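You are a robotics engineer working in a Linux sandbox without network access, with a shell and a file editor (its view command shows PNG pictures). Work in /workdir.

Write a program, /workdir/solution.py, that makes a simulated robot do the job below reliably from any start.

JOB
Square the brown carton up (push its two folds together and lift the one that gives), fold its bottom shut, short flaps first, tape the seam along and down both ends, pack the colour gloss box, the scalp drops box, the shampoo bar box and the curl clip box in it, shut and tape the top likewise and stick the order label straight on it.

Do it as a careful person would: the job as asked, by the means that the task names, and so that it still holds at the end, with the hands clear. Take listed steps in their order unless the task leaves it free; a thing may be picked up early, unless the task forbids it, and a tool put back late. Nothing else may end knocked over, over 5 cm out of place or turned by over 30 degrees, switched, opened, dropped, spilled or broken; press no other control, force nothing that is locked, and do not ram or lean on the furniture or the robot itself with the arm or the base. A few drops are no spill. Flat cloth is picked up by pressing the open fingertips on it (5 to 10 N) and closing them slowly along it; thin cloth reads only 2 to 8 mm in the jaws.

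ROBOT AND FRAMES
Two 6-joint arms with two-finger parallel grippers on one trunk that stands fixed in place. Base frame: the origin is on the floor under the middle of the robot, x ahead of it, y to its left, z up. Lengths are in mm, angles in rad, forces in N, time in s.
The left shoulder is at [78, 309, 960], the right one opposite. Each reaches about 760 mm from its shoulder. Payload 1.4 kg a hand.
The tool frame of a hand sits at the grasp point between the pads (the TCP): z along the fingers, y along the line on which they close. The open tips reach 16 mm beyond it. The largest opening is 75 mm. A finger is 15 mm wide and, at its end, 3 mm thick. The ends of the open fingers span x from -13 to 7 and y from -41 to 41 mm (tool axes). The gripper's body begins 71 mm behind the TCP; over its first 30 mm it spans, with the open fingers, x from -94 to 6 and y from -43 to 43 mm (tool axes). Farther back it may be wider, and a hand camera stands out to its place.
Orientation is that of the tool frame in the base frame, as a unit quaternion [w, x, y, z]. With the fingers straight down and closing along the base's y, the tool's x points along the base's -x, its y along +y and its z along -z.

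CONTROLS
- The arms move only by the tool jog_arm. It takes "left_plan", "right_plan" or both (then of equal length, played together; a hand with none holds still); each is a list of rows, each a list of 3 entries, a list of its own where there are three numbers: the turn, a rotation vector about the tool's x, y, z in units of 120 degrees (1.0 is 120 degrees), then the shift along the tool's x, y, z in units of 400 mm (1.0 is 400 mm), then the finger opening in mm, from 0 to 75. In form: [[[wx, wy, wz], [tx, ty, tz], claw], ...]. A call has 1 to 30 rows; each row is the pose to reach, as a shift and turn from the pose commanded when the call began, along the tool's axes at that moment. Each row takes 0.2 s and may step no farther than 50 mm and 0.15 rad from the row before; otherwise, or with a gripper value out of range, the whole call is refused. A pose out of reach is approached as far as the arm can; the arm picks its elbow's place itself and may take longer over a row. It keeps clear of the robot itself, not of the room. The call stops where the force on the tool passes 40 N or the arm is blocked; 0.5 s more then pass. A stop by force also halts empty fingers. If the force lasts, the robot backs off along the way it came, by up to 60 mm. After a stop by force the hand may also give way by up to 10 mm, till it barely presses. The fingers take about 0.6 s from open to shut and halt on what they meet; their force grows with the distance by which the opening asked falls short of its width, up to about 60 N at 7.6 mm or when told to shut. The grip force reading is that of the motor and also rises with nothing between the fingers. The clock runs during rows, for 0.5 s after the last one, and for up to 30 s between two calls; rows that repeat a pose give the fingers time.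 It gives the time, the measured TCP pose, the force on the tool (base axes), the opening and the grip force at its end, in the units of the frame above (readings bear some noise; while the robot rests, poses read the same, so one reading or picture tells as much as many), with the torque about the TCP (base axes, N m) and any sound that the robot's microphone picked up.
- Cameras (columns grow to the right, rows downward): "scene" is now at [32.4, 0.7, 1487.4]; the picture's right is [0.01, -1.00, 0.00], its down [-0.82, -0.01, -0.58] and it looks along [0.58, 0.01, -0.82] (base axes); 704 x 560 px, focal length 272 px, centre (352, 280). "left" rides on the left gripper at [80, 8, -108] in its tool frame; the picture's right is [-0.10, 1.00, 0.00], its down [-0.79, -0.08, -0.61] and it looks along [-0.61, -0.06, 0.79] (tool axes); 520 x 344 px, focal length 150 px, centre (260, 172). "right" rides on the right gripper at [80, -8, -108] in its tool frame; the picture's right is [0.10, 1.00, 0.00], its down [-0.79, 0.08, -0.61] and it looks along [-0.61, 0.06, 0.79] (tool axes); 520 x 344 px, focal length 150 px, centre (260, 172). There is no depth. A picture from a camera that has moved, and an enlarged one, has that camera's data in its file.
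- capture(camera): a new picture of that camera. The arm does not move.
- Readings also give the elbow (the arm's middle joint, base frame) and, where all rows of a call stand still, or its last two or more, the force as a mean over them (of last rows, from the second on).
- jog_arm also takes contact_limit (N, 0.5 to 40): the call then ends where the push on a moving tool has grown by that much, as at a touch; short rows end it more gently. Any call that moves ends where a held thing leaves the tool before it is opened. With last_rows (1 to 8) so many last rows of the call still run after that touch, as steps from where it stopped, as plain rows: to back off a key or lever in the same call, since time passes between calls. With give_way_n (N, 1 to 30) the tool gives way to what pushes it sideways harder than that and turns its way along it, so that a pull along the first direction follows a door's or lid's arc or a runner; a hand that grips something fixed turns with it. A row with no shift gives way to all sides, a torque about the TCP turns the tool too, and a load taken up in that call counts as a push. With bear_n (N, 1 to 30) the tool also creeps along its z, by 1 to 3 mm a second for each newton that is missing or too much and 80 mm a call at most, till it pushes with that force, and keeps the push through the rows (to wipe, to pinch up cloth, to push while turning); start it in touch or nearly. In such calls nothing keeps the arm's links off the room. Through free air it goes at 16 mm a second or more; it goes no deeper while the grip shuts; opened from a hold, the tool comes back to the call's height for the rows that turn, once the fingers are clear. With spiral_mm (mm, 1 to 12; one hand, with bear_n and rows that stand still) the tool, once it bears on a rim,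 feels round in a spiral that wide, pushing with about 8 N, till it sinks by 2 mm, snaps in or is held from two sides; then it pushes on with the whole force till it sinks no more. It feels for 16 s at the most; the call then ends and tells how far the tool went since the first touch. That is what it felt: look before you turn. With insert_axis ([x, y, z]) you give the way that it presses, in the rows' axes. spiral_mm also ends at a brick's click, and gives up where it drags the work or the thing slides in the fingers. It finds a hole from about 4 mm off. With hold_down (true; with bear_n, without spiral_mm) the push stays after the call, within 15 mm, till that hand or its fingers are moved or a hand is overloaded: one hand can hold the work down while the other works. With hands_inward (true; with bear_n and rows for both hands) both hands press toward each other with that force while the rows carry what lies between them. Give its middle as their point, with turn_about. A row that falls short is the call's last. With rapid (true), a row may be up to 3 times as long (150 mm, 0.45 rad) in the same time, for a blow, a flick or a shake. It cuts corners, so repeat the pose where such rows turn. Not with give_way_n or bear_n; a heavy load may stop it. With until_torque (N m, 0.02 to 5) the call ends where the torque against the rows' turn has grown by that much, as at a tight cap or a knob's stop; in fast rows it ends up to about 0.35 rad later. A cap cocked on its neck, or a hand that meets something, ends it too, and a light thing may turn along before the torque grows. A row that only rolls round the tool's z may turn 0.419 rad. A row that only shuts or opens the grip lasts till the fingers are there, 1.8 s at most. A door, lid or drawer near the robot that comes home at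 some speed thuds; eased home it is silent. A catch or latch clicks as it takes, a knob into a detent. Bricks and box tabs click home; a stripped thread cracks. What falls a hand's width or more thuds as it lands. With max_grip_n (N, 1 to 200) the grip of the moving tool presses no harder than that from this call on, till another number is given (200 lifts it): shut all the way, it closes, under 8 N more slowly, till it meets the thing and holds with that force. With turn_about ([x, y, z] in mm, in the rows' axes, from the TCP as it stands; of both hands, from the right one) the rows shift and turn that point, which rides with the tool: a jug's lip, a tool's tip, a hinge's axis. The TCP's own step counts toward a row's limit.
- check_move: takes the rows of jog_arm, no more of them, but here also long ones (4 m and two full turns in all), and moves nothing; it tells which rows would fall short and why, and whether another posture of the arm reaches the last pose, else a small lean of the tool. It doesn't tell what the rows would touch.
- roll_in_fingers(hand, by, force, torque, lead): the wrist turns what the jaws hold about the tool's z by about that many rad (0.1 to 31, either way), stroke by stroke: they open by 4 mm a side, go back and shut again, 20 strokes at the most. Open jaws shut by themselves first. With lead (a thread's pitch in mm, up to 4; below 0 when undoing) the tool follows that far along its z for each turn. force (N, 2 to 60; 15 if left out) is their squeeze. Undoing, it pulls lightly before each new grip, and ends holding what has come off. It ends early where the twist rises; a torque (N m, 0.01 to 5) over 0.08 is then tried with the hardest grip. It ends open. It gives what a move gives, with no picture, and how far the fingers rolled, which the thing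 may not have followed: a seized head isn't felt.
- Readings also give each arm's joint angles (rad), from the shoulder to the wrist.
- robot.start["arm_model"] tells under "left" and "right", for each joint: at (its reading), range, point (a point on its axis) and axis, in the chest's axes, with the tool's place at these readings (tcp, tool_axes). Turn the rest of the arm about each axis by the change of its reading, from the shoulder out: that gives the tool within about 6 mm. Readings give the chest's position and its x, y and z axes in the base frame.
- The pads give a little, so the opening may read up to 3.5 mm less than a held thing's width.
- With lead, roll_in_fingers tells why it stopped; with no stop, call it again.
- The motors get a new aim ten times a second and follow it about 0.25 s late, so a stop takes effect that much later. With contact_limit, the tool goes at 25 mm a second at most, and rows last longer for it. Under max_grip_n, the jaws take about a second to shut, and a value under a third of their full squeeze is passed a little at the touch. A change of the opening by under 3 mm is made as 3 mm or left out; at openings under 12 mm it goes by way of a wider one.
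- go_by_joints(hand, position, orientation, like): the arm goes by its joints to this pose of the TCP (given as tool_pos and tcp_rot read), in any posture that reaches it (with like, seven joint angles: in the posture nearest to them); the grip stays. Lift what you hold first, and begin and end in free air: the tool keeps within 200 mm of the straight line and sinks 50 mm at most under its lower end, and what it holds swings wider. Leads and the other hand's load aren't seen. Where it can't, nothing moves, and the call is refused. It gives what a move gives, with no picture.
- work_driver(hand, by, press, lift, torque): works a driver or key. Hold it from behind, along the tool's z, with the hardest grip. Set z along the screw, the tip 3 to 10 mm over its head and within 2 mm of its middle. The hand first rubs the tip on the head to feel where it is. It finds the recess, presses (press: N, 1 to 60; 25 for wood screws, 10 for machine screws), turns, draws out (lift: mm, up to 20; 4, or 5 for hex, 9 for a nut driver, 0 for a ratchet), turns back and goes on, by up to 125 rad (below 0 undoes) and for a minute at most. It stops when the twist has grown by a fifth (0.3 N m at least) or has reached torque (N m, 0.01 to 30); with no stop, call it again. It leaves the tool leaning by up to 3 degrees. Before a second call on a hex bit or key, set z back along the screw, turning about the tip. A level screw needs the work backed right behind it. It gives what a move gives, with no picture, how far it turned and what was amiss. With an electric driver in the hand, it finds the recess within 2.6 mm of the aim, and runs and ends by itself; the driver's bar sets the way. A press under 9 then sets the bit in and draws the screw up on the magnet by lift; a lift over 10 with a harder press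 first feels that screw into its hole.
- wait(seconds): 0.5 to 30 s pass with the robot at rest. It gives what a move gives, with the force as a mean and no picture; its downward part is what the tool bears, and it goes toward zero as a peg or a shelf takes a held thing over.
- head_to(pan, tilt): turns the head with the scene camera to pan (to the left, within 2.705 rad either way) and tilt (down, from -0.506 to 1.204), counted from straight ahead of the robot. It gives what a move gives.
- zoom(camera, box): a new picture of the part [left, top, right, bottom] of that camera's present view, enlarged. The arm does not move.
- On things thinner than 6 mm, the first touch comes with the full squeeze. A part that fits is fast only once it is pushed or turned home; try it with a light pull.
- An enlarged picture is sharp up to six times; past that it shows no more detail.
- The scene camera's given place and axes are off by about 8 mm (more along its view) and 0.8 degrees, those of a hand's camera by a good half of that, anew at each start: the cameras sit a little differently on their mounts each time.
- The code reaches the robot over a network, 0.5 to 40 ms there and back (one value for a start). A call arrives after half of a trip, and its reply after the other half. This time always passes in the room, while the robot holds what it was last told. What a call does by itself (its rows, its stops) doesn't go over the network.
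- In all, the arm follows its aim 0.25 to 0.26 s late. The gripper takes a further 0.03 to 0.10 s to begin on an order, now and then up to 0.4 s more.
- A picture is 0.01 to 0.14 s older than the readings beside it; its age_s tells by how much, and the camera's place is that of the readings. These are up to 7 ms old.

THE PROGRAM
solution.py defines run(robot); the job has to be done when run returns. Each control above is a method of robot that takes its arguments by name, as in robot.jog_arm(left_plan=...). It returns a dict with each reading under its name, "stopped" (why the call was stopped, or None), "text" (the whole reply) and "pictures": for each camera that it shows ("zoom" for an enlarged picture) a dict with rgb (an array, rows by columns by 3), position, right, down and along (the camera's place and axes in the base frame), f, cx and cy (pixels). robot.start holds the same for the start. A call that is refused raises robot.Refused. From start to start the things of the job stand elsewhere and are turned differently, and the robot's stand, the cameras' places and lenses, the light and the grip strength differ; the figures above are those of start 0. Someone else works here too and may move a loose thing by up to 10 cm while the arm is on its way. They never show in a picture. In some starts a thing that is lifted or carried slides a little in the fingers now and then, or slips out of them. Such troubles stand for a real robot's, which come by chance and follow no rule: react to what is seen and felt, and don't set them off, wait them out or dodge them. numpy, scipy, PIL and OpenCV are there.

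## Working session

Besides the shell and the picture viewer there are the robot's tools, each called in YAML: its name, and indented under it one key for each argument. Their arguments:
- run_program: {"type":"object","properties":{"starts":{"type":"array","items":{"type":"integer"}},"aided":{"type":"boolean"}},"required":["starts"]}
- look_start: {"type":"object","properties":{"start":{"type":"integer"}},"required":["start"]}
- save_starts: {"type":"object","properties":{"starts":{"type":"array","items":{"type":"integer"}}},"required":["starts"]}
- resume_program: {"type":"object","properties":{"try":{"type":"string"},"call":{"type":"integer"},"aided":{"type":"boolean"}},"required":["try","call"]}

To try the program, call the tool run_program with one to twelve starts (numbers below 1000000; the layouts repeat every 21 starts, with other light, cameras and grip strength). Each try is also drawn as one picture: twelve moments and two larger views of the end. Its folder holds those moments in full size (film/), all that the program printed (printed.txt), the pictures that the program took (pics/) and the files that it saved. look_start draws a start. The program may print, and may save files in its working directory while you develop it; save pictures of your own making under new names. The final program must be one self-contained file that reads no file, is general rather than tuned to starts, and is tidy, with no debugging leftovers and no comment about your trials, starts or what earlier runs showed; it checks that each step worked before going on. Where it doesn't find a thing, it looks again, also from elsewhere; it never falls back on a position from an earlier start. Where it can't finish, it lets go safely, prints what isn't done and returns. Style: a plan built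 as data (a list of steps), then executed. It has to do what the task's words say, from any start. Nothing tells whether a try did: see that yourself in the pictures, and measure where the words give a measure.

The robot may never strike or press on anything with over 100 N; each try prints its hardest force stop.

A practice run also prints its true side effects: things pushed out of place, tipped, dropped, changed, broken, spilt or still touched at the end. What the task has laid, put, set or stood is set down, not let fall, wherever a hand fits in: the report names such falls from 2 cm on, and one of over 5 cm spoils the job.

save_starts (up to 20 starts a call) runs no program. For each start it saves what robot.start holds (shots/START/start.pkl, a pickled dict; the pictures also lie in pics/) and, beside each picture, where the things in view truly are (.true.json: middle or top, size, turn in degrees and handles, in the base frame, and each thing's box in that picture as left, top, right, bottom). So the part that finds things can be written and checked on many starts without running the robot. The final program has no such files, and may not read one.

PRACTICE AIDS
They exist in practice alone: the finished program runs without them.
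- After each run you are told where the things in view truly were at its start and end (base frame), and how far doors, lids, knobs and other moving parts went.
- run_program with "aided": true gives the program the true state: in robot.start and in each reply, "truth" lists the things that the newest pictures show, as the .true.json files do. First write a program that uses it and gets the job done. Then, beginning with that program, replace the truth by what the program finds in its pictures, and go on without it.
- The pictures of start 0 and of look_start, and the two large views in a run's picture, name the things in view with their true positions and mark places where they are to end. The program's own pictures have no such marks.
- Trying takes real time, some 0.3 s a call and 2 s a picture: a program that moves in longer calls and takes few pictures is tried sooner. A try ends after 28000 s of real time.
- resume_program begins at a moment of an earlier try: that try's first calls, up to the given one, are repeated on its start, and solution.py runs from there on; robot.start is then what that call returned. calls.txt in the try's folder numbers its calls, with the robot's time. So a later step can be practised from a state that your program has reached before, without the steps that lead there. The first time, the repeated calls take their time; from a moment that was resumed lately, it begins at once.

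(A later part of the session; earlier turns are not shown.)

```bash
cd /workdir && cat src/20_arms.py
```

```text
# ---------------------------------------------------------------- the arms

SIDE = {"left": 1, "right": -1}
OTHER = {"left": "right", "right": "left"}
DOWN = np.diag([-1.0, 1.0, -1.0])
LOW = vec(-2.583, -1.536, 0.30, -1.536, 0.035, -2.059)
HIGH = vec(3.019, 2.059, 3.054, 1.536, 3.107, 2.059)
STIFFNESS = vec(80, 80, 80, 10, 10, 10)
FRICTION = np.radians([0.42, 1.3, 1.3, 1.4, 1.0, 0.7])
SAG = np.radians([0.04, 0.06, 0.06, 0.5, 0.9, 0.9])
UPPER_ARM, FOREARM, FOREARM_RISE = 264.0, np.hypot(245, 60), np.arctan2(60, 245)
TIP = 16.0
OPEN = 75.0


def shoulder_of(hand):
    return vec(60, 300 * SIDE[hand], 960)


def inverse(hand, p, R):
    """Joint angles for a tool pose; beyond reach the elbow's angle comes out under its limit."""
    s = SIDE[hand]
    z = R[:, 2]
    w = p - 166.3 * z - 44 * R[:, 0] - shoulder_of(hand)
    yaw = np.arctan2(w[1], w[0])
    out, across = vec(np.cos(yaw), np.sin(yaw), 0), vec(-np.sin(yaw), np.cos(yaw), 0)
    pitch = np.arctan2(-z[2], z @ out)
    r, h = np.hypot(w[0], w[1]) - 20 - 74 * np.cos(pitch), w[2] + 74 * np.sin(pitch)
    span = np.hypot(r, h)
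    shoulder = np.arctan2(r, h) - np.arccos(np.clip((UPPER_ARM**2 + span**2 - FOREARM**2) / (2 * UPPER_ARM * span), -1, 1))
    fore = FOREARM_RISE - np.arctan2(h - UPPER_ARM * np.cos(shoulder), r - UPPER_ARM * np.sin(shoulder))
    elbow = fore - shoulder + np.pi / 2 - max(0.0, span - UPPER_ARM - FOREARM) / 100
    x0 = -np.sin(pitch) * out - np.cos(pitch) * EZ
    roll = np.arctan2(-R[:, 1] @ x0, R[:, 0] @ x0)
    return vec(-s * yaw, shoulder, elbow, pitch - fore, np.pi / 2 + s * np.arcsin(np.clip(z @ across, -1, 1)), -s * roll)


def turn_about(axis, angle):
    R, i, j = np.eye(3), (axis + 1) % 3, (axis + 2) % 3
    R[i, i] = R[j, j] = np.cos(angle)
    R[j, i] = np.sin(angle)
    R[i, j] = -R[j, i]
    return R


def chain(hand, q):
    """Tool position and axes, and a point on and the direction of each joint's axis."""
    s = SIDE[hand]
    R0 = turn_about(2, -s * q[0])
    R1 = R0 @ turn_about(1, q[1])
    R2 = R1 @ turn_about(1, q[2] - np.pi / 2)
    R3 = R2 @ turn_about(1, q[3])
    R4 = R3 @ turn_about(2, s * (q[4] - np.pi / 2))
    R5 = R4 @ turn_about(0, -s * q[5])
    base = shoulder_of(hand)
    shoulder = base + 20 * R0[:, 0]
    elbow = shoulder + UPPER_ARM * R1[:, 2]
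    wrist = elbow + R2 @ vec(245, 0, 60)
    hub = wrist + 74 * R3[:, 0]
    tcp = hub + R5 @ vec(166.3, 0, -44)
    axes = np.array([-s * EZ, R0[:, 1], R0[:, 1], R0[:, 1], s * R3[:, 2], -s * R4[:, 0]])
    return tcp, np.column_stack([-R5[:, 2], R5[:, 1], R5[:, 0]]), np.array([base, shoulder, elbow, wrist, hub, hub]), axes


def jacobian(hand, q):
    tcp, _, points, axes = chain(hand, q)
    return np.vstack([np.cross(axes, tcp - points).T / 1000, axes.T])


def droop(hand, q):
    """How far the gears, behind the readings, give way to the arm's own weight."""
    tcp, R, points, axes = chain(hand, q)
    centres = [*(points[1:4] + points[2:5]) / 2, tcp + R @ vec(-40, 0, -110)]
    torque = np.zeros(6)
    for centre, weight, joints in zip(centres, (12.8, 9.8, 4.4, 7.4), (2, 3, 4, 6)):
        torque[:joints] += (axes * np.cross((centre - points) / 1000, -weight * EZ)).sum(1)[:joints]
    return SAG * torque


@dataclass
class Way:
    """A waypoint: TCP position, tool axes, opening, and the force and torque to exert there. None keeps the last."""
    p: np.ndarray = None
    R: np.ndarray = None
    grip: float = None
    force: np.ndarray = None
    torque: np.ndarray = None

    def after(self, last):
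        return replace(last, **{k: v for k, v in vars(self).items() if v is not None})

    def toward(self, other, f):
        R = self.R @ Rotation.from_rotvec(rotvec(self.R.T @ other.R) * f).as_matrix()
        return Way(self.p + f * (other.p - self.p), R, other.grip,
                   self.force + f * (other.force - self.force), self.torque + f * (other.torque - self.torque))

    def moved(self, shift, force=None):
        return replace(self, p=self.p + shift, force=self.force if force is None else force)

    @property
    def tip(self):
        return self.p + TIP * self.R[:, 2]


def tip_at(point, R, grip=0.0, force=ZERO):
    return Way(point - TIP * R[:, 2], R, grip, force, np.cross(TIP * R[:, 2], force) / 1000)


def touching(point, way, R, push=0.0):
    """The shut fingertips' foremost corner on a face, pushing this way into it; a push under 0 is a gap of so many mm."""
    corner = vec(-2.5, 0, 0) + vec(6.5, 3, 0) * np.clip(5 * way @ R, -1, 1)
    return tip_at(point - R @ corner - max(-push, 0) * way, R, force=max(push, 0) * way)


@dataclass
class Load:
    """What a hand holds, in tool axes: its weight, its centre of mass and spheres that wrap it."""
    weight: float = 0.0
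    centre: np.ndarray = field(default_factory=lambda: ZERO)
    spheres: np.ndarray = field(default_factory=lambda: np.empty((0, 4)))


@lru_cache(maxsize=None)
def hand_spheres(hand, grip):
    """Spheres that wrap the fingers (from the tips on), the gripper and its camera, in tool axes."""
    finger = [(-3, 2, 11, 6), (-3, 3, 0, 8), (-5, 5, -15, 10), (-6, 7, -34, 12), (-24, 7, -38, 11), (-8, 11, -56, 15), (-34, 11, -58, 15), (-60, 9, -63, 12)]
    fingers = [(x, s * (grip / 2 + y), z, r) for x, y, z, r in finger for s in (1, -1)]
    body = [(x, y, -88, 22) for x in (-76, -44, -12) for y in (-26, 0, 26)]
    motor = [(-44, 0, -125, 36), (-44, 0, -166, 40)]
    camera = [(80, 8 * SIDE[hand], -108, 20), (52, 4 * SIDE[hand], -112, 14), (22, 0, -112, 16)]
    return np.array(fingers + body + motor + camera, float)


class Arm:
    """One arm's true state, and what its soft joints must be told to get where they should be.

    Apart from what they sag, its true joint angles lie by zero off their readings, and the whole arm by shift off its drawing.
    """

    def __init__(self, hand, reading):
        self.hand, self.zero, self.shift = hand, np.zeros(6), ZERO
        self.band = np.array([-FRICTION, FRICTION])
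        self.sense = np.zeros(6, int)
        self.load = Load()
        self.goal = Way(None, DOWN, OPEN, ZERO, ZERO)
        self.read(reading)
        self.command = self.reading.copy()
        self.goal = replace(self.goal, p=self.p, R=self.R)

    def read(self, reading):
        self.reading = np.delete(reading[self.hand + "_joint angles"], 2)
        self.width = reading[self.hand + "_width"]
        q = self.reading + self.zero
        self.q = q + droop(self.hand, q) - SAG * self.effort(self.goal, q)
        self.p, self.R = self.pose(self.q)

    def pose(self, q):
        p, R = chain(self.hand, q)[:2]
        return p + self.shift, R

    def solve(self, way):
        return inverse(self.hand, way.p - self.shift, way.R)

    def within(self, q, room):
        return np.clip(q, LOW + self.zero + room, HIGH + self.zero - room)

    def margin(self, way):
        """How far the joint nearest to a limit is from it at this waypoint."""
        q = self.solve(way) - self.zero
        return float(min((q - LOW).min(), (HIGH - q).min()))

    @property
    def tip(self):
        return self.p + TIP * self.R[:, 2]

    @property
    def tool(self):
        return Solid(self.p, self.R, ZERO)

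    def spheres(self, q, grip, loaded=True):
        tcp, R, (_, shoulder, elbow, wrist, hub, _), axes = chain(self.hand, q)
        local = np.vstack([hand_spheres(self.hand, round(grip)), (self.load if loaded else Load()).spheres])
        motor = [(*(wrist + f * (hub - wrist) + 65 * SIDE[self.hand] * axes[4]), 45) for f in (1.15, 0.55)]
        forearm = [(*(wrist + f * (elbow - wrist)), r) for f, r in ((0, 54), (0.25, 46), (0.5, 48), (0.75, 58), (1, 58))]
        upper_arm = [(*(elbow + f * (shoulder - elbow)), 55) for f in (0.25, 0.5)]
        return np.vstack([np.column_stack([tcp + local[:, :3] @ R.T, local[:, 3]]), motor, forearm, upper_arm]) + np.r_[self.shift, 0]

    def spheres_at(self, way):
        return self.spheres(self.solve(way), way.grip)

    def effort(self, way, q):
        """The joints' torques that bear the load and exert the force wanted."""
        up = self.load.weight * EZ
        return jacobian(self.hand, q).T @ np.r_[way.force + up, way.torque + np.cross(way.R @ self.load.centre / 1000, up)]

    def lead(self, way, q):
        """By how much a command must differ from the true joint angles, were there no friction."""
        return self.effort(way, q) * (1 / STIFFNESS + SAG) - droop(self.hand, q) - self.zero

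    def commands(self, ways):
        """Joint commands that lead the waypoints by what friction and force take."""
        at, out = self.q.copy(), []
        for way in ways:
            q = self.solve(way)
            moves = np.abs(q - at) > 0.0015
            self.sense = np.where(moves, np.sign(q - at), self.sense).astype(int)
            at = np.where(moves, q, at)
            friction = np.where(self.sense > 0, self.band[1], np.where(self.sense < 0, self.band[0], 0))
            out.append(np.clip(at + friction + self.lead(way, q), LOW + 0.015, HIGH - 0.015))
        return out

    def learn(self, before):
        """After a move through free air: take the lag of each joint that slid as its friction."""
        lag = self.command - self.q - self.lead(self.goal, self.q)
        short = (self.solve(self.goal) - self.q) * self.sense > 0
        for j, sense in enumerate(self.sense):
            if sense and (short[j] or abs(self.q[j] - before[j]) > 0.003):
                self.band[int(sense > 0), j] = sense * np.clip(sense * lag[j], 0, 2.2 * FRICTION[j])

    def miss(self):
        return norm(self.p - self.goal.p), np.degrees(norm(rotvec(self.R.T @ self.goal.R)))


def apart(a, b):
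    """The gap between two sets of spheres."""
    return float((np.linalg.norm(a[:, None, :3] - b[None, :, :3], axis=2) - a[:, None, 3] - b[None, :, 3]).min())


class Router:
    """Finds a way through free air for one arm, in joint space."""
    STRIDE = 0.06

    def __init__(self, arm, goal, solids, other=None):
        self.arm, self.solids, self.other = arm, solids, other
        self.clear = 28.0
        self.grips = {arm.goal.grip, goal.grip}
        self.start, self.end = arm.solve(arm.goal), arm.solve(goal)
        self.ends = [(s[:, :3], self.gaps(s)) for s in map(self.spheres, (self.start, self.end))]

    def spheres(self, q):
        return np.vstack([self.arm.spheres(q, grip) for grip in self.grips])

    def gaps(self, spheres):
        gap = gaps(spheres, self.solids)
        if self.other is not None:
            between = np.linalg.norm(spheres[:, None, :3] - self.other[None, :, :3], axis=2) - self.other[None, :, 3]
            gap = np.minimum(gap, between.min(1) - spheres[:, 3])
        return gap

    def free(self, q):
        """Clear of everything; near either end of the way, by as little as the end itself is."""
        spheres = self.spheres(q)
        need = np.min([gap - 4 + 0.15 * np.linalg.norm(spheres[:, :3] - at, axis=1) for at, gap in self.ends], 0)
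        return bool((self.gaps(spheres) >= np.minimum(need, self.clear)).all())

    def line(self, a, b):
        n = int(np.abs(b - a).max() / self.STRIDE) + 1
        return [a + (b - a) * k / n for k in range(1, n + 1)]

    def open(self, *nodes):
        return all(self.free(q) for a, b in zip(nodes, nodes[1:]) for q in self.line(a, b))

    def retreats(self, q):
        """Postures that lie a clear stretch up or back from this one."""
        p, R = self.arm.pose(q)
        shifts = [d * r for r in (50, 110, 180) for d in (EZ, -R[:, 2], unit(EZ - R[:, 2]))]
        postures = (self.arm.within(self.arm.solve(Way(p + shift, R)), 0.1) for shift in shifts)
        return [q] + [r for r in postures if self.open(q, r)]

    def nodes(self):
        if self.open(self.start, self.end):
            return [self.start, self.end]
        firsts, lasts = self.retreats(self.start), self.retreats(self.end)

        def length(vias):
            return np.abs(np.diff([self.start, *vias, self.end], axis=0)).max(1).sum()

        for vias in sorted(product(firsts, lasts), key=length)[:40]:
            if self.open(*vias):
                return [self.start, *vias, self.end]
        rng = np.random.default_rng(0)
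        for spread in np.linspace(0.2, 1.0, 250):
            a, b = firsts[rng.integers(len(firsts))], lasts[rng.integers(len(lasts))]
            via = self.arm.within(a + rng.random() * (b - a) + spread * rng.normal(size=6) * vec(0.7, 0.6, 0.6, 0.8, 0.6, 0.4), 0.1)
            if self.free(via) and self.open(a, via, b):
                return [self.start, a, via, b, self.end]
        return None

    def path(self):
        nodes = self.nodes()
        if nodes is None:
            self.clear = 10.0
            nodes = self.nodes()
        return nodes and [q for a, b in zip(nodes, nodes[1:]) if norm(b - a) > 1e-6 for q in self.line(a, b)] + [self.end]


class Body:
    """Moves the two arms."""

    def __init__(self, robot):
        self.robot = robot
        self.last = robot.start
        self.arms = {hand: Arm(hand, self.last) for hand in SIDE}
        self.left, self.right = self.arms["left"], self.arms["right"]

    def take(self, reply):
        self.last = reply
        for arm in self.arms.values():
            arm.read(reply)
        return reply

    def spheres(self):
        return np.vstack([arm.spheres(arm.q, arm.width, loaded=False) for arm in self.arms.values()])

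    def wait(self, seconds):
        self.take(self.robot.wait(seconds=seconds))

    def play(self, rows, **options):
        """Send joint commands with openings, cut up to suit the limits of a row and of a call."""
        def told(h, q):
            return chain(h, q)[:2]

        poses = {h: [told(h, self.arms[h].command) + (None, self.arms[h].command)] for h in rows}
        for row in zip(*rows.values()):
            parts = 1
            for h, (q, _) in zip(rows, row):
                (p, R), (p0, R0) = told(h, q), poses[h][-1][:2]
                parts = max(parts, int(norm(p - p0) / 46) + 1, int(norm(rotvec(R0.T @ R)) / 0.14) + 1)
            for h, (q, grip) in zip(rows, row):
                poses[h] += [told(h, part) + (grip, part) for part in np.linspace(poses[h][-1][3], q, parts + 1)[1:]]
        done, total = 0, len(poses[next(iter(rows))]) - 1
        while done < total:
            end = done + 1
            while end < min(done + 30, total) and all(np.trace(ps[done][1].T @ ps[end + 1][1]) > -0.5 for ps in poses.values()):
                end += 1
            plans = {}
            for h, ps in poses.items():
                p0, R0 = ps[done][:2]
                plans[h + "_plan"] = [[(rotvec(R0.T @ R) / np.radians(120)).tolist(), (R0.T @ (p - p0) / 400).tolist(), float(grip)]
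                                      for p, R, grip, _ in ps[done + 1:end + 1]]
            if self.take(self.robot.jog_arm(**plans, **options))["stopped"]:
                for arm in self.arms.values():
                    arm.command = arm.reading.copy()
                return False
            for h, ps in poses.items():
                self.arms[h].command = ps[end][3]
            done = end
        return True

    def move(self, left=None, right=None, step=35, turn=7, hold=0, exact=0, **options):
        """Straight from waypoint to waypoint, by at most step and turn a row; with exact, set right at the end so many times."""
        paths = {}
        for h, ways in (("left", left), ("right", right)):
            if ways is not None:
                paths[h] = [self.arms[h].goal]
                for way in ways if isinstance(ways, list) else [ways]:
                    paths[h].append(way.after(paths[h][-1]))
        fine = {h: [] for h in paths}
        for i in range(1, max(map(len, paths.values()))):
            legs = {h: (path[min(i - 1, len(path) - 1)], path[min(i, len(path) - 1)]) for h, path in paths.items()}
            n = max(int(max(norm(b.p - a.p) / step, np.degrees(norm(rotvec(a.R.T @ b.R))) / turn, norm(b.force - a.force) / 3) - 1e-6) + 1
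                    for a, b in legs.values())
            for h, (a, b) in legs.items():
                fine[h] += [a.toward(b, k / n) for k in range(1, n + 1)]
        for _ in range(exact + 1):
            before, rows = {h: self.arms[h].q.copy() for h in fine}, {}
            for h, ways in fine.items():
                ways = ways + ways[-1:] * max(hold, 2 if exact else 0)
                rows[h] = list(zip(self.arms[h].commands(ways), (way.grip for way in ways)))
                self.arms[h].goal = ways[-1]
            if not self.play(rows, **options):
                return False
            if exact:
                for h in fine:
                    self.arms[h].learn(before[h])
            if all(off < 1.5 and turned < 0.7 for off, turned in (self.arms[h].miss() for h in fine)):
                break
            fine = {h: ways[-1:] for h, ways in fine.items()}
        return True

    def trace(self, stages, **pace):
        """Through both hands' waypoints stage by stage, making up at each for what they missed the last by: for work whose force is not well known."""
        offsets = dict.fromkeys(SIDE, ZERO)
        for stage in stages:
            if not self.move(**{h: way.moved(offsets[h]) for h, way in stage.items()}, hold=1, **pace):
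                raise Failed("a hand has run into something")
            for h, way in stage.items():
                offset = offsets[h] + 0.7 * (way.p - self.arms[h].p)
                offsets[h] = offset * min(1, 20 / max(norm(offset), 1))
            log('  trace', *[f"{h[0]} {self.arms[h].tip} e={self.arms[h].p - way.p} o={offsets[h]}" for h, way in stage.items()])

    def follow(self, paths, goals, exact):
        """Along paths in joint space, all ending together."""
        n = max(len(path) for path in paths.values()) * 2 // 3 + 1
        ways = {}
        for h, path in paths.items():
            ways[h] = [Way(*self.arms[h].pose(path[int(np.ceil(len(path) * k / n)) - 1]), goals[h].grip if 3 * k > n else None, ZERO, ZERO)
                       for k in range(1, n)] + [goals[h]]
        free = self.move(**ways, step=46, turn=8)
        for h in paths:
            self.remind(h)
        if not free or any(self.arms[h].miss()[0] > 30 for h in paths):
            raise Failed("an arm was held up on its way")
        if exact:
            self.move(**{h: Way() for h in paths}, exact=exact)

    def remind(self, hand):
        """Give the arm its command as a whole: a row that falls short leaves it aiming elsewhere."""
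        q = self.arms[hand].command
        p, R = chain(hand, q)[:2]
        with suppress(self.robot.Refused):
            self.take(self.robot.go_by_joints(hand=hand, position=p.tolist(), like=np.insert(q, 2, 0).tolist(),
                                              orientation=np.roll(Rotation.from_matrix(R).as_quat(), 1).tolist()))

    def travel(self, solids, exact=0, **goals):
        """Through free air, round the solids and round each other."""
        goals = {h: way.after(replace(self.arms[h].goal, force=ZERO, torque=ZERO)) for h, way in goals.items()}
        now = {h: arm.spheres_at(arm.goal) for h, arm in self.arms.items()}
        if len(goals) == 2:
            paths = {h: Router(self.arms[h], goals[h], solids).path() for h in goals}
            if all(paths.values()):
                spheres = [[self.arms[h].spheres(path[int(f * (len(path) - 1))], goals[h].grip) for h, path in paths.items()]
                           for f in np.linspace(0, 1, 25)]
                between = [apart(*pair) for pair in spheres]
                if min(between) >= min(35, between[0] - 2, between[-1] - 2):
                    return self.follow(paths, goals, exact)
        for order in (list(goals), list(goals)[::-1])[:len(goals)]:
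            there, paths = dict(now), {}
            for h in order:
                paths[h] = Router(self.arms[h], goals[h], solids, there[OTHER[h]]).path()
                there[h] = self.arms[h].spheres_at(goals[h])
            if all(paths.values()):
                for h in order:
                    self.follow({h: paths[h]}, goals, exact)
                return None
        raise Failed("no free way for the arm")

    def eases(self, hand, stations, snug=False):
        """How comfortably the arm takes these waypoints, each among its solids: 1 with room to spare, 0 at a limit or in touch.

        The fingertips may touch, and the rest of the fingers needs less room than the hand; in a snug place, hardly any.
        """
        arm = self.arms[hand]
        for way, _ in stations:
            yield arm.margin(way) / 0.3
        for way, solids in stations:
            gap = gaps(arm.spheres_at(way), solids)
            yield min(gap[6:16].min() / 12 + 0.8 * snug, gap[16:].min() / 25)
```

```bash
cd /workdir && cat src/60_job.py src/62_survey.py
```

```text
# ---------------------------------------------------------------- the job

PARKED = {hand: Way(vec(170, 560 * side, 1000), rot(EZ, 60 * side) @ DOWN) for hand, side in SIDE.items()}
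ABOVE_THE_TABLE = standing(620, -100, TABLE, 0, (700, 760, HEIGHT + 2 * FLAP))


@dataclass
class Held:
    """A thing in a hand: where it was taken from, and how it sits in the tool's axes."""
    name: str
    hand: str
    origin: Solid
    seat: Solid

    def at(self, thing, force=ZERO):
        """The waypoint that brings it to this place."""
        R = thing.axes @ self.seat.axes.T
        return Way(thing.centre - R @ self.seat.centre, R, 0.0, force, ZERO)


class Job:
    """What is known of the table, and the means to look and to move."""

    def __init__(self, robot):
        self.body = Body(robot)
        self.eyes = Eyes(self.body)
        self.things = {}
        self.carton = FLAT
        self.held = self.work_spot = self.packing_spot = self.lane = self.gun_home = self.label_hold = None
        self.taped = set()

    def solids(self, *without):
        solids = TRUNK + [thing.bears(part) for name, thing in self.things.items() if name not in without for part in kind_for(name, thing).bulk]
        return solids + ([] if "carton" in without else self.carton.solids())

    def screens(self, name):
        """What may stand between a camera and this thing."""
        goods = [self.carton.shell.bears(box) for box in self.carton.goods.values()]
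        return self.solids(name, "table", *((GUN, "label feeder") if name == LABEL else ()))[len(TRUNK):] + goods

    def top(self, margin=0):
        """The table's top: from where to where it reaches in x and in y."""
        corners = self.things["table"].corners()[:, :2]
        return np.column_stack([np.sort(corners, 0)[3] + margin, np.sort(corners, 0)[4] - margin])

    def on_table(self, solids):
        """How far within the table's rim these solids lie."""
        points, (low, high) = np.vstack([solid.corners()[:, :2] for solid in solids]), self.top().T
        return min((points - low).min(), (high - points).min())

    def idle(self, hand):
        return not self.body.arms[hand].goal.force.any() and not (self.held and self.held.hand == hand)

    def travel(self, exact=0, shun=(), **goals):
        """Through free air; a hand that has nothing to do gets out of the way."""
        away = {h: PARKED[h] for h, arm in self.body.arms.items() if self.idle(h) and norm(arm.goal.p - PARKED[h].p) > 1}
        self.body.travel([*self.solids(), *shun], exact, **{**away, **goals})

    def park(self, *hands):
        self.body.travel(self.solids(), **{hand: PARKED[hand] for hand in hands or SIDE})

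    def aim(self, stations, options):
        """For each hand, those of its optional tool axes with which it takes its stations most easily, apart from the other hand; and the ease.

        stations(hand, axes) gives the waypoints, each among its solids.
        """
        ranked = {}
        for hand, choices in options.items():
            eases = [(least(self.body.eases(hand, stations(hand, R))), R) for R in choices]
            ranked[hand] = [(ease, R, [self.body.arms[hand].spheres_at(way)[6:] for way, _ in stations(hand, R)])
                            for ease, R in sorted(eases, key=lambda pair: pair[1][2, 2] / 20 - pair[0])[:60]]

        def checks(choice):
            yield from (ease for ease, _, _ in choice)
            for one, other in combinations(choice, 2):
                yield from (apart(a, b) / 25 for a, b in zip(one[2], other[2]))

        choice, ease = best_of([(sum(1 + R[2, 2] for _, R, _ in choice) / 40, choice) for choice in product(*ranked.values())], checks)
        log("aim", round(ease, 2), [(h[0], round(e, 2), R[:, 2].round(2).tolist(), R[:, 0].round(2).tolist()) for h, (e, R, _) in zip(ranked, choice or ())])
        return {hand: R for hand, (_, R, _) in zip(ranked, choice or ())}, ease


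def least(eases):
    """The least of some eases, 1 at most; one under 0 is bad enough."""
    low = 1.0
    for ease in eases:
        low = min(low, ease)
        if low < 0:
            break
    return low


def feasible(found, what):
    """What a search found, if it can be done at all."""
    option, ease = found
    if ease < 0.05:
        raise Failed(f"no way to {what}")
    return option


@lru_cache(maxsize=None)
def downward(most):
    """Tool axes that lean by up to so much from straight down, to all sides and at every roll."""
    leans = [(0, 0)] + [(lean, side) for lean in range(12, most + 1, 12) for side in np.linspace(0, 360, 6 + lean // 4, endpoint=False)]
    return [rot(heading(side + 90), -lean) @ rot(EZ, roll) @ DOWN for lean, side in leans for roll in range(0, 360, 30)]


def astride(across, leans=range(-60, 61, 5)):
    """Tool axes that close along this level line, at any lean."""
    return [frame(rot(across, lean) @ -EZ, y=side * across) for lean in leans for side in (1, -1)]


def view(job, hand, target, toward, distance, span, shun=()):
    """A picture of the target from a hand's camera, looking past its fingers and what they hold in about this direction."""
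    arm, other, solids = job.body.arms[hand], job.body.arms[OTHER[hand]], [*job.solids(), *shun]
    (eye, axes), other = job.eyes.mounts[hand], other.spheres_at(other.goal)
    own = np.vstack([hand_spheres(hand, round(arm.goal.grip))[:-3], arm.load.spheres])
    ranges = np.linalg.norm(own[:, :3] - eye, axis=1)
    rays = [rot(EY, up) @ rot(axes[:, 1], aside) @ axes[:, 2] for up, aside in product((0, 15, 30), (-45, -30, 0, 30, 45))]
    rays = [ray for ray in rays if (np.arccos((own[:, :3] - eye) @ ray / ranges) - np.arcsin(np.minimum(own[:, 3] / ranges, 1))).min() > 0.12]
    straight = frame(toward, x=vec(0.3, 0.2, 0.9))
    options = []
    for lean, ray, roll in product((0, 20, 40), rays, range(0, 360, 30)):
        for side in range(0, 360, 45 if lean else 360):
            R = straight @ rot(heading(side), lean) @ rot(EZ, roll) @ frame(ray, y=EY).T
            way = Way(target - R @ (eye + distance * ray), R, arm.goal.grip)
            options.append((lean / 100 + norm(arm.solve(way) - arm.q) / 8, way))

    def checks(way):
        yield from job.body.eases(hand, [(way, solids)])
        yield min(gaps(arm.spheres_at(way), solids).min() / 25, apart(arm.spheres_at(way), other) / 60)

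    job.travel(shun=shun, **{hand: feasible(best_of(options, checks), "get a good view")})
    return job.eyes.look(hand, target, span)


def clear_picture(job, solids, span, movable=tuple(SIDE)):
    """A picture of these solids from the head, with an arm parked first if it hides much of them and is free to go."""
    points = np.vstack([solid.outline()[:, :3] for solid in solids])
    whole, arms = job.eyes.placed(job.eyes.whole["scene"]), job.body.arms
    column, row = np.clip(whole.pixels(points), 0, whole.size - 1).astype(int).T
    hiding = [hand for hand in movable if whole.covered(arms[hand].spheres(arms[hand].q, arms[hand].width))[row, column].mean() > 0.12]
    if hiding:
        job.park(*hiding)
    return job.eyes.look("scene", points.mean(0), span)


def glances(job, solids, span, movable=tuple(SIDE)):
    """Pictures in which a thing should show, each with how far from its last place to seek it there:
    one close up from the head, and if the arms are free a wide one and one from each hand, high over all that may stand on the table."""
    yield clear_picture(job, solids, span, movable), 120
    if len(movable) == 2:
        middle = np.mean([solid.centre for solid in solids], 0)
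        job.park()
        yield job.eyes.look("scene", middle, span + 500), 330
        for hand in SIDE:
            with suppress(Failed):
                yield view(job, hand, middle, unit(level(middle - shoulder_of(hand))) - 1.2 * EZ, 450, 1000, [ABOVE_THE_TABLE]), 330


def find(job, name):
    thing = job.things[name]
    kind, place, others = kind_for(name, thing), place_of(thing), job.screens(name)
    for picture, reach in glances(job, kind.parts(place), 320 + max(kind.size)):
        found = kind.confirm(place, [picture], others)
        if found is None:
            found = kind.seek(round_about(place, reach), [picture], others)
        if found is not None:
            job.things[name] = kind.at(*found)
            return job.things[name]
    raise Failed(f"the {name} is not to be seen")


def seen_from(job, hand, name, thing):
    """The exact place of a thing that should lie here, as the hand over it sees it; None if it is not there."""
    kind = replace(kind_for(name, thing), foot=thing.centre[2] - thing.size[2] / 2)
    found = kind.confirm(np.r_[place_of(thing), 0], [job.eyes.look(hand, thing.centre, 2.2 * max(thing.size))], job.screens(name))
    return None if found is None else kind.at(*found)


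def scan_flap(job, carton, picture, key):
    """The carton with this flap at the angle at which its free edges lie best on the picture's; those that show on its crease tell nothing."""
    others = [solid for solid in carton.solids() if norm(solid.centre - carton.flap(*key).centre) > 1] + job.screens("carton")
    across = unit(np.cross(carton.wall(key[0]).axes[:, 0], carton.hinge(*key)[0] - picture.p))

    def support(angle):
        flaps = [carton.folded(key[:1], key[1], angle).flap(*key)]
        tracing = Tracing(picture, flaps, others, None, 12)
        free = ramp(np.abs((tracing.points(flaps) - picture.p) @ across), 5, 10)
        return free @ (tracing.scores(np.zeros(len(free))) - 0.4) - abs(angle - carton.flaps[key]) / 12

    return carton.folded(key[:1], key[1], max(range(-20, 93, 2), key=support))


def fit_carton(job, known, picture, flaps, shear):
    """The carton as the picture shows it near this guess, and how well it fits."""
    def fitted(guess, doubt):
        def carton(v):
            return guess.placed(*v[:3], angle=v[3], flaps={**guess.flaps, **dict(zip(flaps, v[4:]))})

        values = np.r_[place_of(guess), guess.angle, [guess.flaps[key] for key in flaps]]
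        found, score = fit(lambda v: carton(v).solids(), values, (5, 5, 3, shear, *[doubt] * len(flaps)), [picture], job.screens("carton"), reaches=(14, 6, 3))
        return carton(found), score

    carton, score = fitted(known, 0)
    for key in 2 * list(flaps):
        carton = scan_flap(job, carton, picture, key)
    return fitted(carton, 3) if flaps else (carton, score)


def measure(job, *guesses, flaps=(), shear=0.0, movable=tuple(SIDE)):
    """Look at the carton and note how it stands: as known, or as one of these guesses. These flaps may have moved, and its squareness by about shear."""
    for picture, reach in glances(job, job.carton.solids(), 600, movable):
        maps, twists = edge_maps(picture), range(-reach // 4, reach // 4 + 1, 4)
        moved = [guess.placed(*place_of(guess) + sweep(picture, maps, guess.solids(), job.screens("carton"), guess.centre, reach, twists))
                 for guess in (job.carton, *guesses)]
        carton, score = max((fit_carton(job, guess, picture, flaps, shear) for guess in (job.carton, *moved)), key=lambda pair: pair[1])
        if score > 0.39:
            job.carton = carton
            return carton
    raise Failed("the carton is not as it should be")


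# ---------------------------------------------------------------- the first look round

# Joint angles that show the table from many sides and tell each joint's error from the others', well above what lies there.
POSTURES = {
    "left": [(-0.17, 1.2, 0.63, 1.24, 0.41, 0.94), (0.65, 0.6, 0.86, 1.3, 1.88, 1.24), (1.05, 0.82, 0.94, 1.23, 2.56, 1.65),
             (0.08, 0.31, 2.66, -1.27, 0.78, 1.67), (0.52, -0.03, 2.76, -1.2, 1.46, 1.48), (-0.1, 0.48, 2.34, -1.15, 0.32, -1.11),
             (0.19, 0.12, 2.8, -1.2, 0.72, -1.73), (1.13, 0.95, 1.13, 1.23, 2.78, -0.91), (1.05, 0.77, 1.2, 1.23, 2.18, -0.58),
             (0.29, 0.54, 1.44, 1.2, 1.06, -1.67)],
    "right": [(-0.62, 0.75, 1.43, 1.29, 0.66, 0.88), (-0.55, 0.41, 2.07, 1.02, 0.35, 1.37), (0.73, 0.9, 0.85, 1.14, 2.18, 0.29),
              (0.76, 0.84, 0.61, 0.91, 2.85, 1.85), (-0.04, 0.09, 2.51, -1.25, 0.61, 1.37), (0.81, -0.22, 2.81, -1.15, 2.08, 0.88),
              (0.24, -0.02, 2.81, -1.29, 2.4, -0.73), (1.11, 0.28, 2.61, -0.99, 2.8, -1.69), (0.72, 0.55, 1.76, 1.19, 2.91, -1.71),
              (0.11, 0.36, 1.23, 1.32, 1.51, -1.21)]}
IN_FRONT = ((250, 850), (-500, 450))
UNSEEN = TRUNK + [standing(800, 0, 0, 0, (1150, 2000, 835)), standing(800, -250, 0, 0, (440, 700, 1030))]


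def look_round(job):
    """Take pictures from the head and from both hands, and learn the robot's own errors from them."""
    body, eyes = job.body, job.eyes

    def shot(picture):
        arm = body.arms.get(picture.camera)
        return picture, arm and arm.reading, landmarks(picture)

    body.travel(UNSEEN, **PARKED)
    eyes.turn_head(-0.15, 0.95)
    shots = [shot(eyes.look("scene", vec(*spot), 620)) for spot in ((720, -230, 860), (560, 100, 770), (500, -420, 760))]
    for hand, postures in POSTURES.items():
        for q in postures:
            body.travel(UNSEEN, **{hand: Way(*body.arms[hand].pose(q))})
            shots.append(shot(eyes.look(hand)))
        body.travel(UNSEEN, **{hand: PARKED[hand]})
    return calibrate(eyes, shots)


def set_level(job, pictures):
    """The pictures do not tell how high the robot stands, but the height at which the things on the table then show does."""
    rises = []
    for kind in (FLAT_KIND, *(KINDS[name] for name in BOXES)):
        for place in kind.guesses(IN_FRONT, pictures[0])[:1]:
            place, score = fit(kind.parts, np.r_[place, 0], (8, 8, 5, 8), pictures, [], kind.tint, (30, 10, 4))
            rises += [place[3]] * (score > kind.sure)
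    if len(rises) < 2:
        raise Failed("the things of the job are not to be seen")
    log('rises', np.array(rises))
    drop = np.median(rises) * EZ
    job.eyes.correct({**job.eyes.mounts, "scene": (job.eyes.mounts["scene"][0] - drop @ job.eyes.whole["scene"].R, job.eyes.mounts["scene"][1])},
                     {hand: (arm.zero, arm.shift - drop) for hand, arm in job.body.arms.items()})
    return [replace(picture, p=picture.p - drop) for picture in pictures]


def survey(job):
    pictures = look_round(job)
    pictures = set_level(job, [job.eyes.look("scene")] + pictures)

    def seek(name, kind, area):
        place = kind.seek(area, pictures, [])
        if place is None:
            raise Failed(f"the {name} is not to be seen")
        return place

    def note(name, area):
        job.things[name] = KINDS[name].at(*seek(name, KINDS[name], area))

    note("table", ((500, 850), (-420, 50)))
    (near, far), (right, left) = job.top()
    note("leaflet", ((near + 300, far - 70), (right + 200, left - 200)))
    for name in (LABEL, GUN, *BOXES):
        note(name, job.top())
    job.carton = job.carton.placed(*seek("carton", FLAT_KIND, job.top(40)))
    job.things["label feeder"] = KINDS["label feeder"].at(*job.things[LABEL].at(26, 0, 0)[:2], job.things[LABEL].yaw)
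```

```bash
cd /workdir && cat src/64_carry.py src/74_tape.py src/76_pack.py
```

```text
# ---------------------------------------------------------------- taking, carrying and dragging

PACKING_REACH = 515.0


@dataclass(eq=False)
class Hold:
    """The tool's place and axes in a thing's own axes, the thing's width there, and by how much the jaws open wider."""
    p: np.ndarray
    R: np.ndarray
    width: float
    spare: float

    def on(self, thing, share=1.0):
        return Way(thing.at(*self.p), thing.axes @ self.R, min(self.width + share * self.spare, OPEN), ZERO, ZERO)


def on_handle(lean, side, back=0):
    return Hold(HANDLE - back * EX, frame(sin(lean) * EX - cos(lean) * EZ, y=side * EY), 22, 44)


def holds_of(name, size):
    """The ways to take a thing from above, each with its cost."""
    if name == GUN:
        holds = [(abs(lean) / 400 + back / 100, on_handle(lean, side, back)) for lean, side, back in product(range(-20, 41, 10), (1, -1), (0, 15, 30))]
        spheres = hand_spheres("right", 66)
        return [(cost, hold) for cost, hold in holds if gaps(np.column_stack([hold.p + spheres[:, :3] @ hold.R.T, spheres[:, 3]]), KINDS[GUN].bulk[1:]).min() > 12]
    holds = []
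    for shift, lean, side in product((0, -0.15, 0.15, -0.3, 0.3), (0, -10, 10, -20, 20, -32, 32, -45, 45, -56, 56), (1, -1)):
        R = frame(rot(EX, lean) @ -EZ, y=side * EX)
        holds.append((abs(shift) / 3 + abs(lean) / 600, Hold(vec(0, shift * size[1], size[2] / 2 - 15) - TIP * R[:, 2], R, size[0], 24)))
    return holds


def load_of(name, seat):
    if name == GUN:
        return Load(GUN_WEIGHT, seat.at(*GUN_MASS_CENTRE), np.array([(*seat.at(*sphere[:3]), sphere[3]) for sphere in GUN_SPHERES]))
    if name == LABEL:
        return Load(0.0, seat.centre, np.array([(*seat.at(x, y, -sag), 18) for x, sag in ((0, 10), (42, 28)) for y in (-22, 22)]))
    return Load(0.6, seat.centre, np.array([(*seat.at(0, f * seat.size[1], 0), 0.62 * seat.size[0]) for f in (-0.35, 0, 0.35)]))


def rise_from(job, thing):
    """How far a thing must rise to be clear of what is round it."""
    return job.carton.centre[2] + HEIGHT / 2 + FLAP + 14 - thing.corners()[:, 2].min() if job.carton.holds(thing) else 55.0


def hold_eases(job, name, thing, hand, hold, share):
    """How easily a hand takes or leaves a thing at this place, with the jaws so far open."""
    way, solids = hold.on(thing, share), job.solids(name)
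    yield from job.body.eases(hand, [(way.moved(f * rise_from(job, thing) * EZ), solids) for f in (0, 1, 0.3, 0.6)], job.carton.holds(thing))
    yield gaps(job.body.arms[hand].spheres_at(way)[:6], job.solids(name, "table")).min() / 4 + 0.6


def best_carry(job, name, thing, goals, hands=tuple(SIDE), enough=np.inf):
    """The hand, the hold and the goal, of these (cost, goal) pairs, with which the thing is most easily carried; and the ease."""
    picks = [(cost, hand, hold, least(hold_eases(job, name, thing, hand, hold, 1))) for hand in hands for cost, hold in holds_of(name, thing.size)]

    def checks(option):
        hand, hold, goal, ease = option
        yield ease
        yield from hold_eases(job, name, goal, hand, hold, 0.25)

    options = [(cost + more, (hand, hold, goal, ease)) for cost, hand, hold, ease in picks if ease > 0 for more, goal in goals]
    option, ease = best_of(options, checks, enough)
    return option and option[:3], ease


def either_way(box, cost=0.0):
    return [(cost, replace(box, axes=box.axes @ rot(EZ, turn))) for turn in (0, 180)]


def take(job, name, hand, hold):
    body, arm, known = job.body, job.body.arms[hand], job.things[name]
    job.travel(exact=1, **{hand: hold.on(known).moved(55 * EZ)})
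    thing = seen_from(job, hand, name, known)
    if thing is None:
        raise Failed(f"the {name} is no longer where it was")
    body.move(**{hand: hold.on(thing).moved(26 * EZ)}, step=15, exact=1)
    body.move(**{hand: hold.on(thing)}, step=10, exact=2, tag='down')
    if arm.miss()[0] > 8:
        raise Failed(f"the fingers do not get round the {name}")
    body.move(**{hand: Way(grip=0.0)}, hold=9, max_grip_n=200 if name == GUN else 14, tag='shut')
    if abs(arm.width - hold.width + 1) > 4:
        raise Failed(f"the {name} is not in the fingers")
    job.held = Held(name, hand, thing, arm.tool.local(thing))
    arm.load = load_of(name, job.held.seat)
    del job.things[name]
    body.move(**{hand: arm.goal.moved(60 * EZ)}, step=12, hold=1, tag='lift')
    check_held(job)


def check_held(job):
    if job.body.arms[job.held.hand].width < 3:
        raise Failed(f"the {job.held.name} has slipped out")


def note_fall(job):
    """What has slipped out lies about under the hand."""
    held, arm = job.held, job.body.arms[job.held.hand]
    job.things[held.name] = kind_for(held.name, held.seat).at(*place_of(arm.tool.bears(held.seat)))
    job.held, arm.load = None, Load()


def reseat(job):
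    """See how the thing now sits in the fingers, unless the gripper hides most of it: it may have slid or turned between them."""
    check_held(job)
    held, arm = job.held, job.body.arms[job.held.hand]
    if held.seat.centre[0] < -40:
        return
    kind = kind_for(held.name, held.seat)
    picture = job.eyes.look(held.hand)

    def seat(v):
        return Solid(v[:3], turned(v[3:]), ZERO).bears(held.seat)

    v, score = fit(lambda v: [arm.tool.bears(seat(v)).bears(part) for part in kind.shown], np.zeros(6), (5, 1, 5, 0.01, 0.07, 0.01),
                   [picture], [], kind.tint, (16, 7, 3))
    log('   reseat', v[:3], np.degrees(v[3:]), round(score, 2)); seat_truth(job, seat(v))
    if score > 0.6:
        held.seat = seat(v)
        arm.load = load_of(held.name, held.seat)


def put(job, goal):
    body, held, rise = job.body, job.held, rise_from(job, goal)
    hand, arm = held.hand, job.body.arms[held.hand]
    job.travel(exact=1, **{hand: held.at(goal).moved(rise * EZ)})
    reseat(job)
    way = held.at(goal)
    for height in np.arange(rise, 30, -55):
        body.move(**{hand: way.moved(height * EZ)}, step=12, exact=1, tag='lower')
    body.move(**{hand: way.moved(6 * EZ)}, step=10, exact=2, tag='low')
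    check_held(job)
    if arm.miss()[0] > (25 if held.name == GUN else 12):
        raise Failed(f"the {held.name} does not get down to its place")
    arm.load = Load()
    body.move(**{hand: way.moved(ZERO, -(5 if held.name == GUN else 1.5) * EZ)}, step=3, hold=2, tag='set')
    free = replace(way, grip=min(arm.width + (40 if held.name == GUN else 12), OPEN))
    body.move(**{hand: free}, hold=2, max_grip_n=200)
    job.held, job.things[held.name] = None, goal
    body.move(**{hand: free.moved(25 * EZ)}, step=8, exact=1, tag='free')
    body.move(**{hand: free.moved(rise * EZ)}, step=15)


def carry(job, name, hand, hold, goal):
    log('carry', name, hand, hold.p, hold.R[:, 2].round(2).tolist(), place_of(job.things[name]), '->', place_of(goal))
    take(job, name, hand, hold)
    put(job, goal)


def plan_drag(job, name, courses):
    among = job.solids(), job.solids(name)
    return job.aim(lambda h, R: [(touching(courses[h][k], -EZ, R), among[k]) for k in (0, -1)], dict.fromkeys(courses, downward(48)))


def drag(job, name, courses, force):
    """Drag a thing over the table with a fingertip of one or both hands pressed on it, through each hand's points."""
    body, R = job.body, feasible(plan_drag(job, name, courses), f"drag the {name}")

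    def at(k, push):
        return {h: touching(points[k], -EZ, R[h], push) for h, points in courses.items()}

    job.travel(**at(0, -35))
    body.move(**at(0, -8), exact=2)
    body.move(**at(0, force), hold=1, tag='press')
    body.move(**{h: [touching(b, -EZ, R[h], force).moved(ZERO, force * (0.3 * unit(b - a + 1e-6) - EZ)) for a, b in zip(points, points[1:])]
                 for h, points in courses.items()}, step=6, hold=1, tag='slid')
    body.move(**at(-1, 0))
    body.move(**at(-1, -40))


def drag_box(job, name, point, shift):
    points = [point, point + shift]
    hand = max(SIDE, key=lambda h: plan_drag(job, name, {h: points})[1] - max(norm(p - shoulder_of(h)) for p in points) / 300)
    drag(job, name, {hand: points}, 8)


def draw_near(job, name):
    """Drag a box that neither hand can take to where one can."""
    box, others = job.things[name], job.solids(name, "table")

    def checks(shift):
        yield job.on_table([box.moved(shift)]) / 15
        yield clearance([box.moved(f * shift) for f in (0.3, 0.6, 1)], others) / 8
        yield best_carry(job, name, box.moved(shift), [(0, box.moved(shift))], enough=1)[1]

    shifts = [far * heading(way) for far in (50, 80, 110, 140) for way in range(100, 261, 16)]
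    shift = feasible(best_of([(norm(shift) / 400, shift) for shift in shifts], checks, 1), f"get at the {name}")
    log('draw near', name, box.centre, shift)
    drag_box(job, name, box.at(0, 0, box.size[2] / 2) - box.size[0] / 5 * unit(shift), shift)
    job.things[name] = box.moved(shift)


def plan_aside(job, name):
    """The carry that takes a box to a free place left of the carton's work, within easy reach of the left hand; and its ease."""
    (near, _), (_, left) = job.top()
    box, others, goals = job.things[name], job.solids(name, "table"), []
    for x, y, turn in grid((near + 40, 640, 25), (job.lane + 20, left - 20, 25), (-20, 21, 20)):
        out = vec(x, y, 0) - level(shoulder_of("left"))
        spot = standing(x, y, TABLE, azimuth(out) - 90 + turn, box.size)
        if job.on_table([spot]) > 10 and spot.corners()[:, 1].min() > job.lane and (room := clearance([spot], others)) > 26:
            cost = max(abs(norm(out) - 420) - 70, 0) / 300 + abs(turn) / 200 + min(room, 80) / 600 + (left - y) / 1500
            goals += either_way(spot, cost)
    return best_carry(job, name, box, goals, enough=0.9)


def set_aside(job, name):
    for _ in range(3):
        how, ease = plan_aside(job, name)
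        if ease > 0.25:
            return carry(job, name, *how)
        draw_near(job, name)
        find(job, name)
    raise Failed(f"no way to set the {name} aside")


def make_room(job):
    """Choose where the carton is to be worked on and where to be packed, and set the boxes that lie in its way aside."""
    fixed, near = job.solids("carton", "table", *BOXES), job.top()[0, 0]
    wanted = vec(max(near + 85, 420), -150)

    def checks(xy):
        yield (gaps(np.array([(*xy, z, 0) for z in (760, 820, 900)]), fixed).min() - 140) / 30

    spots = grid((near + 85, wanted[0] + 1, 5), (-250, -50, 10))
    job.work_spot = feasible(best_of([(norm(xy - wanted) / 300, xy) for xy in spots], checks), "stand the carton on the table")
    ahead = max(near + 65, 380) - shoulder_of("left")[0]
    job.packing_spot = shoulder_of("left")[:2] + vec(ahead, -np.sqrt(PACKING_REACH**2 - ahead**2))
    job.lane = max(job.work_spot[1] + 190, job.packing_spot[1] + 165, job.carton.creases()[0][1] + 100)
    log('spots', job.work_spot, job.packing_spot, 'lane', job.lane)
    for name in BOXES:
        find(job, name)
    while strays := [name for name in BOXES if job.things[name].corners()[:, 1].min() < job.lane - 12]:
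        name = max(strays, key=lambda name: plan_aside(job, name)[1] - job.things[name].centre[0] / 5000)
        set_aside(job, name)
        find(job, name)


# ---------------------------------------------------------------- taping

HALF = LENGTH / 2 + BOARD
WORKING_HOLD = on_handle(20, -1)
# The roller's way up the right end and over its edge: along the seam, above it, the handle's pitch, and the push along and down.
UP_THE_END = [(-HALF - 12, -8, 125, 6, -1), (-HALF - 9, 8, 110, 4, 0), (-HALF + 4, 12, 100, 2, 4)]


def gun_eases(job, gun):
    yield from hold_eases(job, GUN, gun, "right", WORKING_HOLD, 1)


def turn_gun_handy(job):
    """Lay the gun so that the right hand can take it the way that it works with it."""
    home, others = job.things[GUN], job.solids(GUN, "table", "carton")
    work = np.array([(*job.work_spot, TABLE + 30, 0)])
    goals = []
    for dx, dy, yaw in grid((-210, 31, 30), (-120, 91, 30), (20, 71, 10)):
        gun = KINDS[GUN].at(home.centre[0] + dx, home.centre[1] + dy, yaw)
        parts = [gun.bears(part) for part in KINDS[GUN].bulk]
        if job.on_table(parts) > 0 and gaps(work, parts).min() > 215 and clearance(parts, others) > 25 and (ease := least(gun_eases(job, gun))) > 0.3:
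            goals.append((norm((dx, dy)) / 600 + abs(yaw - home.yaw) / 300 + 1 - ease, gun))
    carry(job, GUN, *feasible(best_carry(job, GUN, home, goals, ["right"]), "turn the tape gun"))


def take_gun(job):
    gun = find(job, GUN)
    job.gun_home = job.gun_home or gun
    if least(gun_eases(job, gun)) < 0.3:
        turn_gun_handy(job)
        find(job, GUN)
    take(job, GUN, "right", WORKING_HOLD)


def return_gun(job):
    for _ in range(3):
        gun = find(job, GUN)
        if norm(gun.centre - job.gun_home.centre) < 15 and abs(wrap(gun.yaw - job.gun_home.yaw)) < 8:
            return
        carry(job, GUN, *feasible(best_carry(job, GUN, gun, [(0, job.gun_home)], ["right"]), "put the tape gun back"))
    raise Failed("the tape gun does not get back to its place")


def rolling(job, along, above, pitch, ahead=0.0, down=0.0):
    """The gun with its roller so far along the seam and above it, its handle so steeply ahead, and pushing so hard ahead and down."""
    d = seam_way(job.carton)
    u, w = -cos(pitch) * d - sin(pitch) * EZ, cos(pitch) * EZ - sin(pitch) * d
    axes, roller, force = np.column_stack([u, w, np.cross(u, w)]), on_seam(job.carton, along, above), ahead * d - down * EZ
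    way = job.held.at(Solid(roller - axes @ ROLLER, axes, ZERO), force)
    return replace(way, torque=np.cross(roller - way.p, force) / 1000)


def roll_on(job, points, **pace):
    job.body.move(right=[rolling(job, *point) for point in points], hold=1, **pace, tag='roll')
    check_held(job)
    if (job.body.right.goal.p - job.body.right.p) @ seam_way(job.carton) > 24:
        raise Failed("the tape gun is caught")


def shows_tape(picture, points, across):
    """Whether at each of these points the picture is much less blue than the bare board to the sides of it."""
    def blueness(*offsets):
        patches = [np.array(points) + offset * across for offset in offsets]
        return np.median(sample(picture.tones, picture.pixels(np.array(patches))) @ vec(0, 0, -1), axis=0)

    log('   tape', (blueness(-60, -50, 50, 60) - blueness(-12, -8, 8, 12)).round(2).tolist())
    return (blueness(-60, -50, 50, 60) - blueness(-12, -8, 8, 12) > 0.15).all()


def check_tape(job, end):
    """See that tape lies on the right half of the seam, and well down the right end."""
    job.carton = job.carton.folded(WALLS, end, 90)
    job.park()
    carton = measure(job, job.carton.folded(LONG, end, 52), shear=1)
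    d = seam_way(carton)
    across = np.cross(d, EZ)
    if not shows_tape(job.eyes.look("scene", carton.centre, 400), [on_seam(carton, along) for along in range(-105, 16, 10)], across):
        raise Failed("the tape does not lie along the seam")
    picture = view(job, "right", on_seam(carton, -HALF, -30), d - 0.4 * EZ, 230, 220)
    if not shows_tape(picture, [on_seam(carton, -HALF, -below) for below in (14, 22, 30, 38, 46)], across):
        raise Failed("the tape does not reach down the end")


def tape(job, end):
    """Tape one end wall from below, over its edge and on along the seam, while the left hand holds the carton and its flaps."""
    body, carton = job.body, measure(job, *(job.carton.folded(LONG, end, angle) for angle in (52, 90)), shear=1)
    wall = max((name for name in SHORT if (name, end) not in job.taped), key=lambda name: carton.wall(name).axes[:, 1] @ heading(WORK_YAW))
    bring(job, job.work_spot, WORK_YAW + 180 * (wall == "left"), 30)
    take_gun(job)
    hold_shut(job, end)
    job.travel(right=rolling(job, -HALF - 45, -58, 125))
    reseat(job)
    body.move(right=rolling(job, -HALF - 22, -58, 125), step=10, exact=2, tag='near')
    roll_on(job, [(-HALF - 12, -58, 125, 6)] * 2, step=4)
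    for point in UP_THE_END:
        roll_on(job, [point], step=3, turn=3)
    roll_on(job, [(-60, 12, 85, 1.5, 6), (-32, 12, 80, 1.5, 6)], step=6, turn=3)
    body.move(left=[body.left.goal.moved(ZERO, ZERO), body.left.goal.moved(45 * EZ, ZERO)], step=15)
    job.park("left")
    roll_on(job, [(40, 12, 70, 1.5, 6)], step=8)
    body.move(right=[rolling(job, 40, 12, 70), rolling(job, 40, 55, 70)], step=8)
    put(job, job.held.origin)
    check_tape(job, end)
    job.taped.add((wall, end))
# ---------------------------------------------------------------- packing

# Two stacks at the right end leave room to bend the left flap well past shut.
# Each box's place along the seam and aside, the height of what it lies on, and how it is tipped to keep the fingers off the wall.
SLOTS = dict(zip(BOXES, ((-42, 26, 0, 5), (-50, -26, 0, 5), (-60, 27, 36, 8), (-60, -30, 36, 8))))


def slot(carton, name, tipped=False):
    along, aside, under, tip = SLOTS[name]
    x, y, _ = on_seam(carton, along, 0, aside)
    box = standing(x, y, TABLE + 2 * BOARD + 0.75 + under, azimuth(seam_way(carton)) - 90, BOXES[name])
    return replace(box, axes=box.axes @ rot(EY, -np.sign(aside) * tip), centre=box.centre + sin(tip) * 18 * EZ) if tipped else box


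def plan_packing(job, name):
    return best_carry(job, name, job.things[name], either_way(slot(job.carton, name, True)))


def pack(job, name):
    measure(job, flaps=[(wall, TOP) for wall in WALLS])
    bring(job, job.packing_spot, nearest_yaw(job.carton, WORK_YAW))
    find(job, name)
    how, ease = plan_packing(job, name)
    if ease < 0.25:
        set_aside(job, name)
        find(job, name)
        how = feasible(plan_packing(job, name), f"pack the {name}")
    carry(job, name, *how)
    box = seen_from(job, how[0], name, slot(job.carton, name))
    del job.things[name]
    job.carton.goods[name] = job.carton.shell.local(box or slot(job.carton, name))
```

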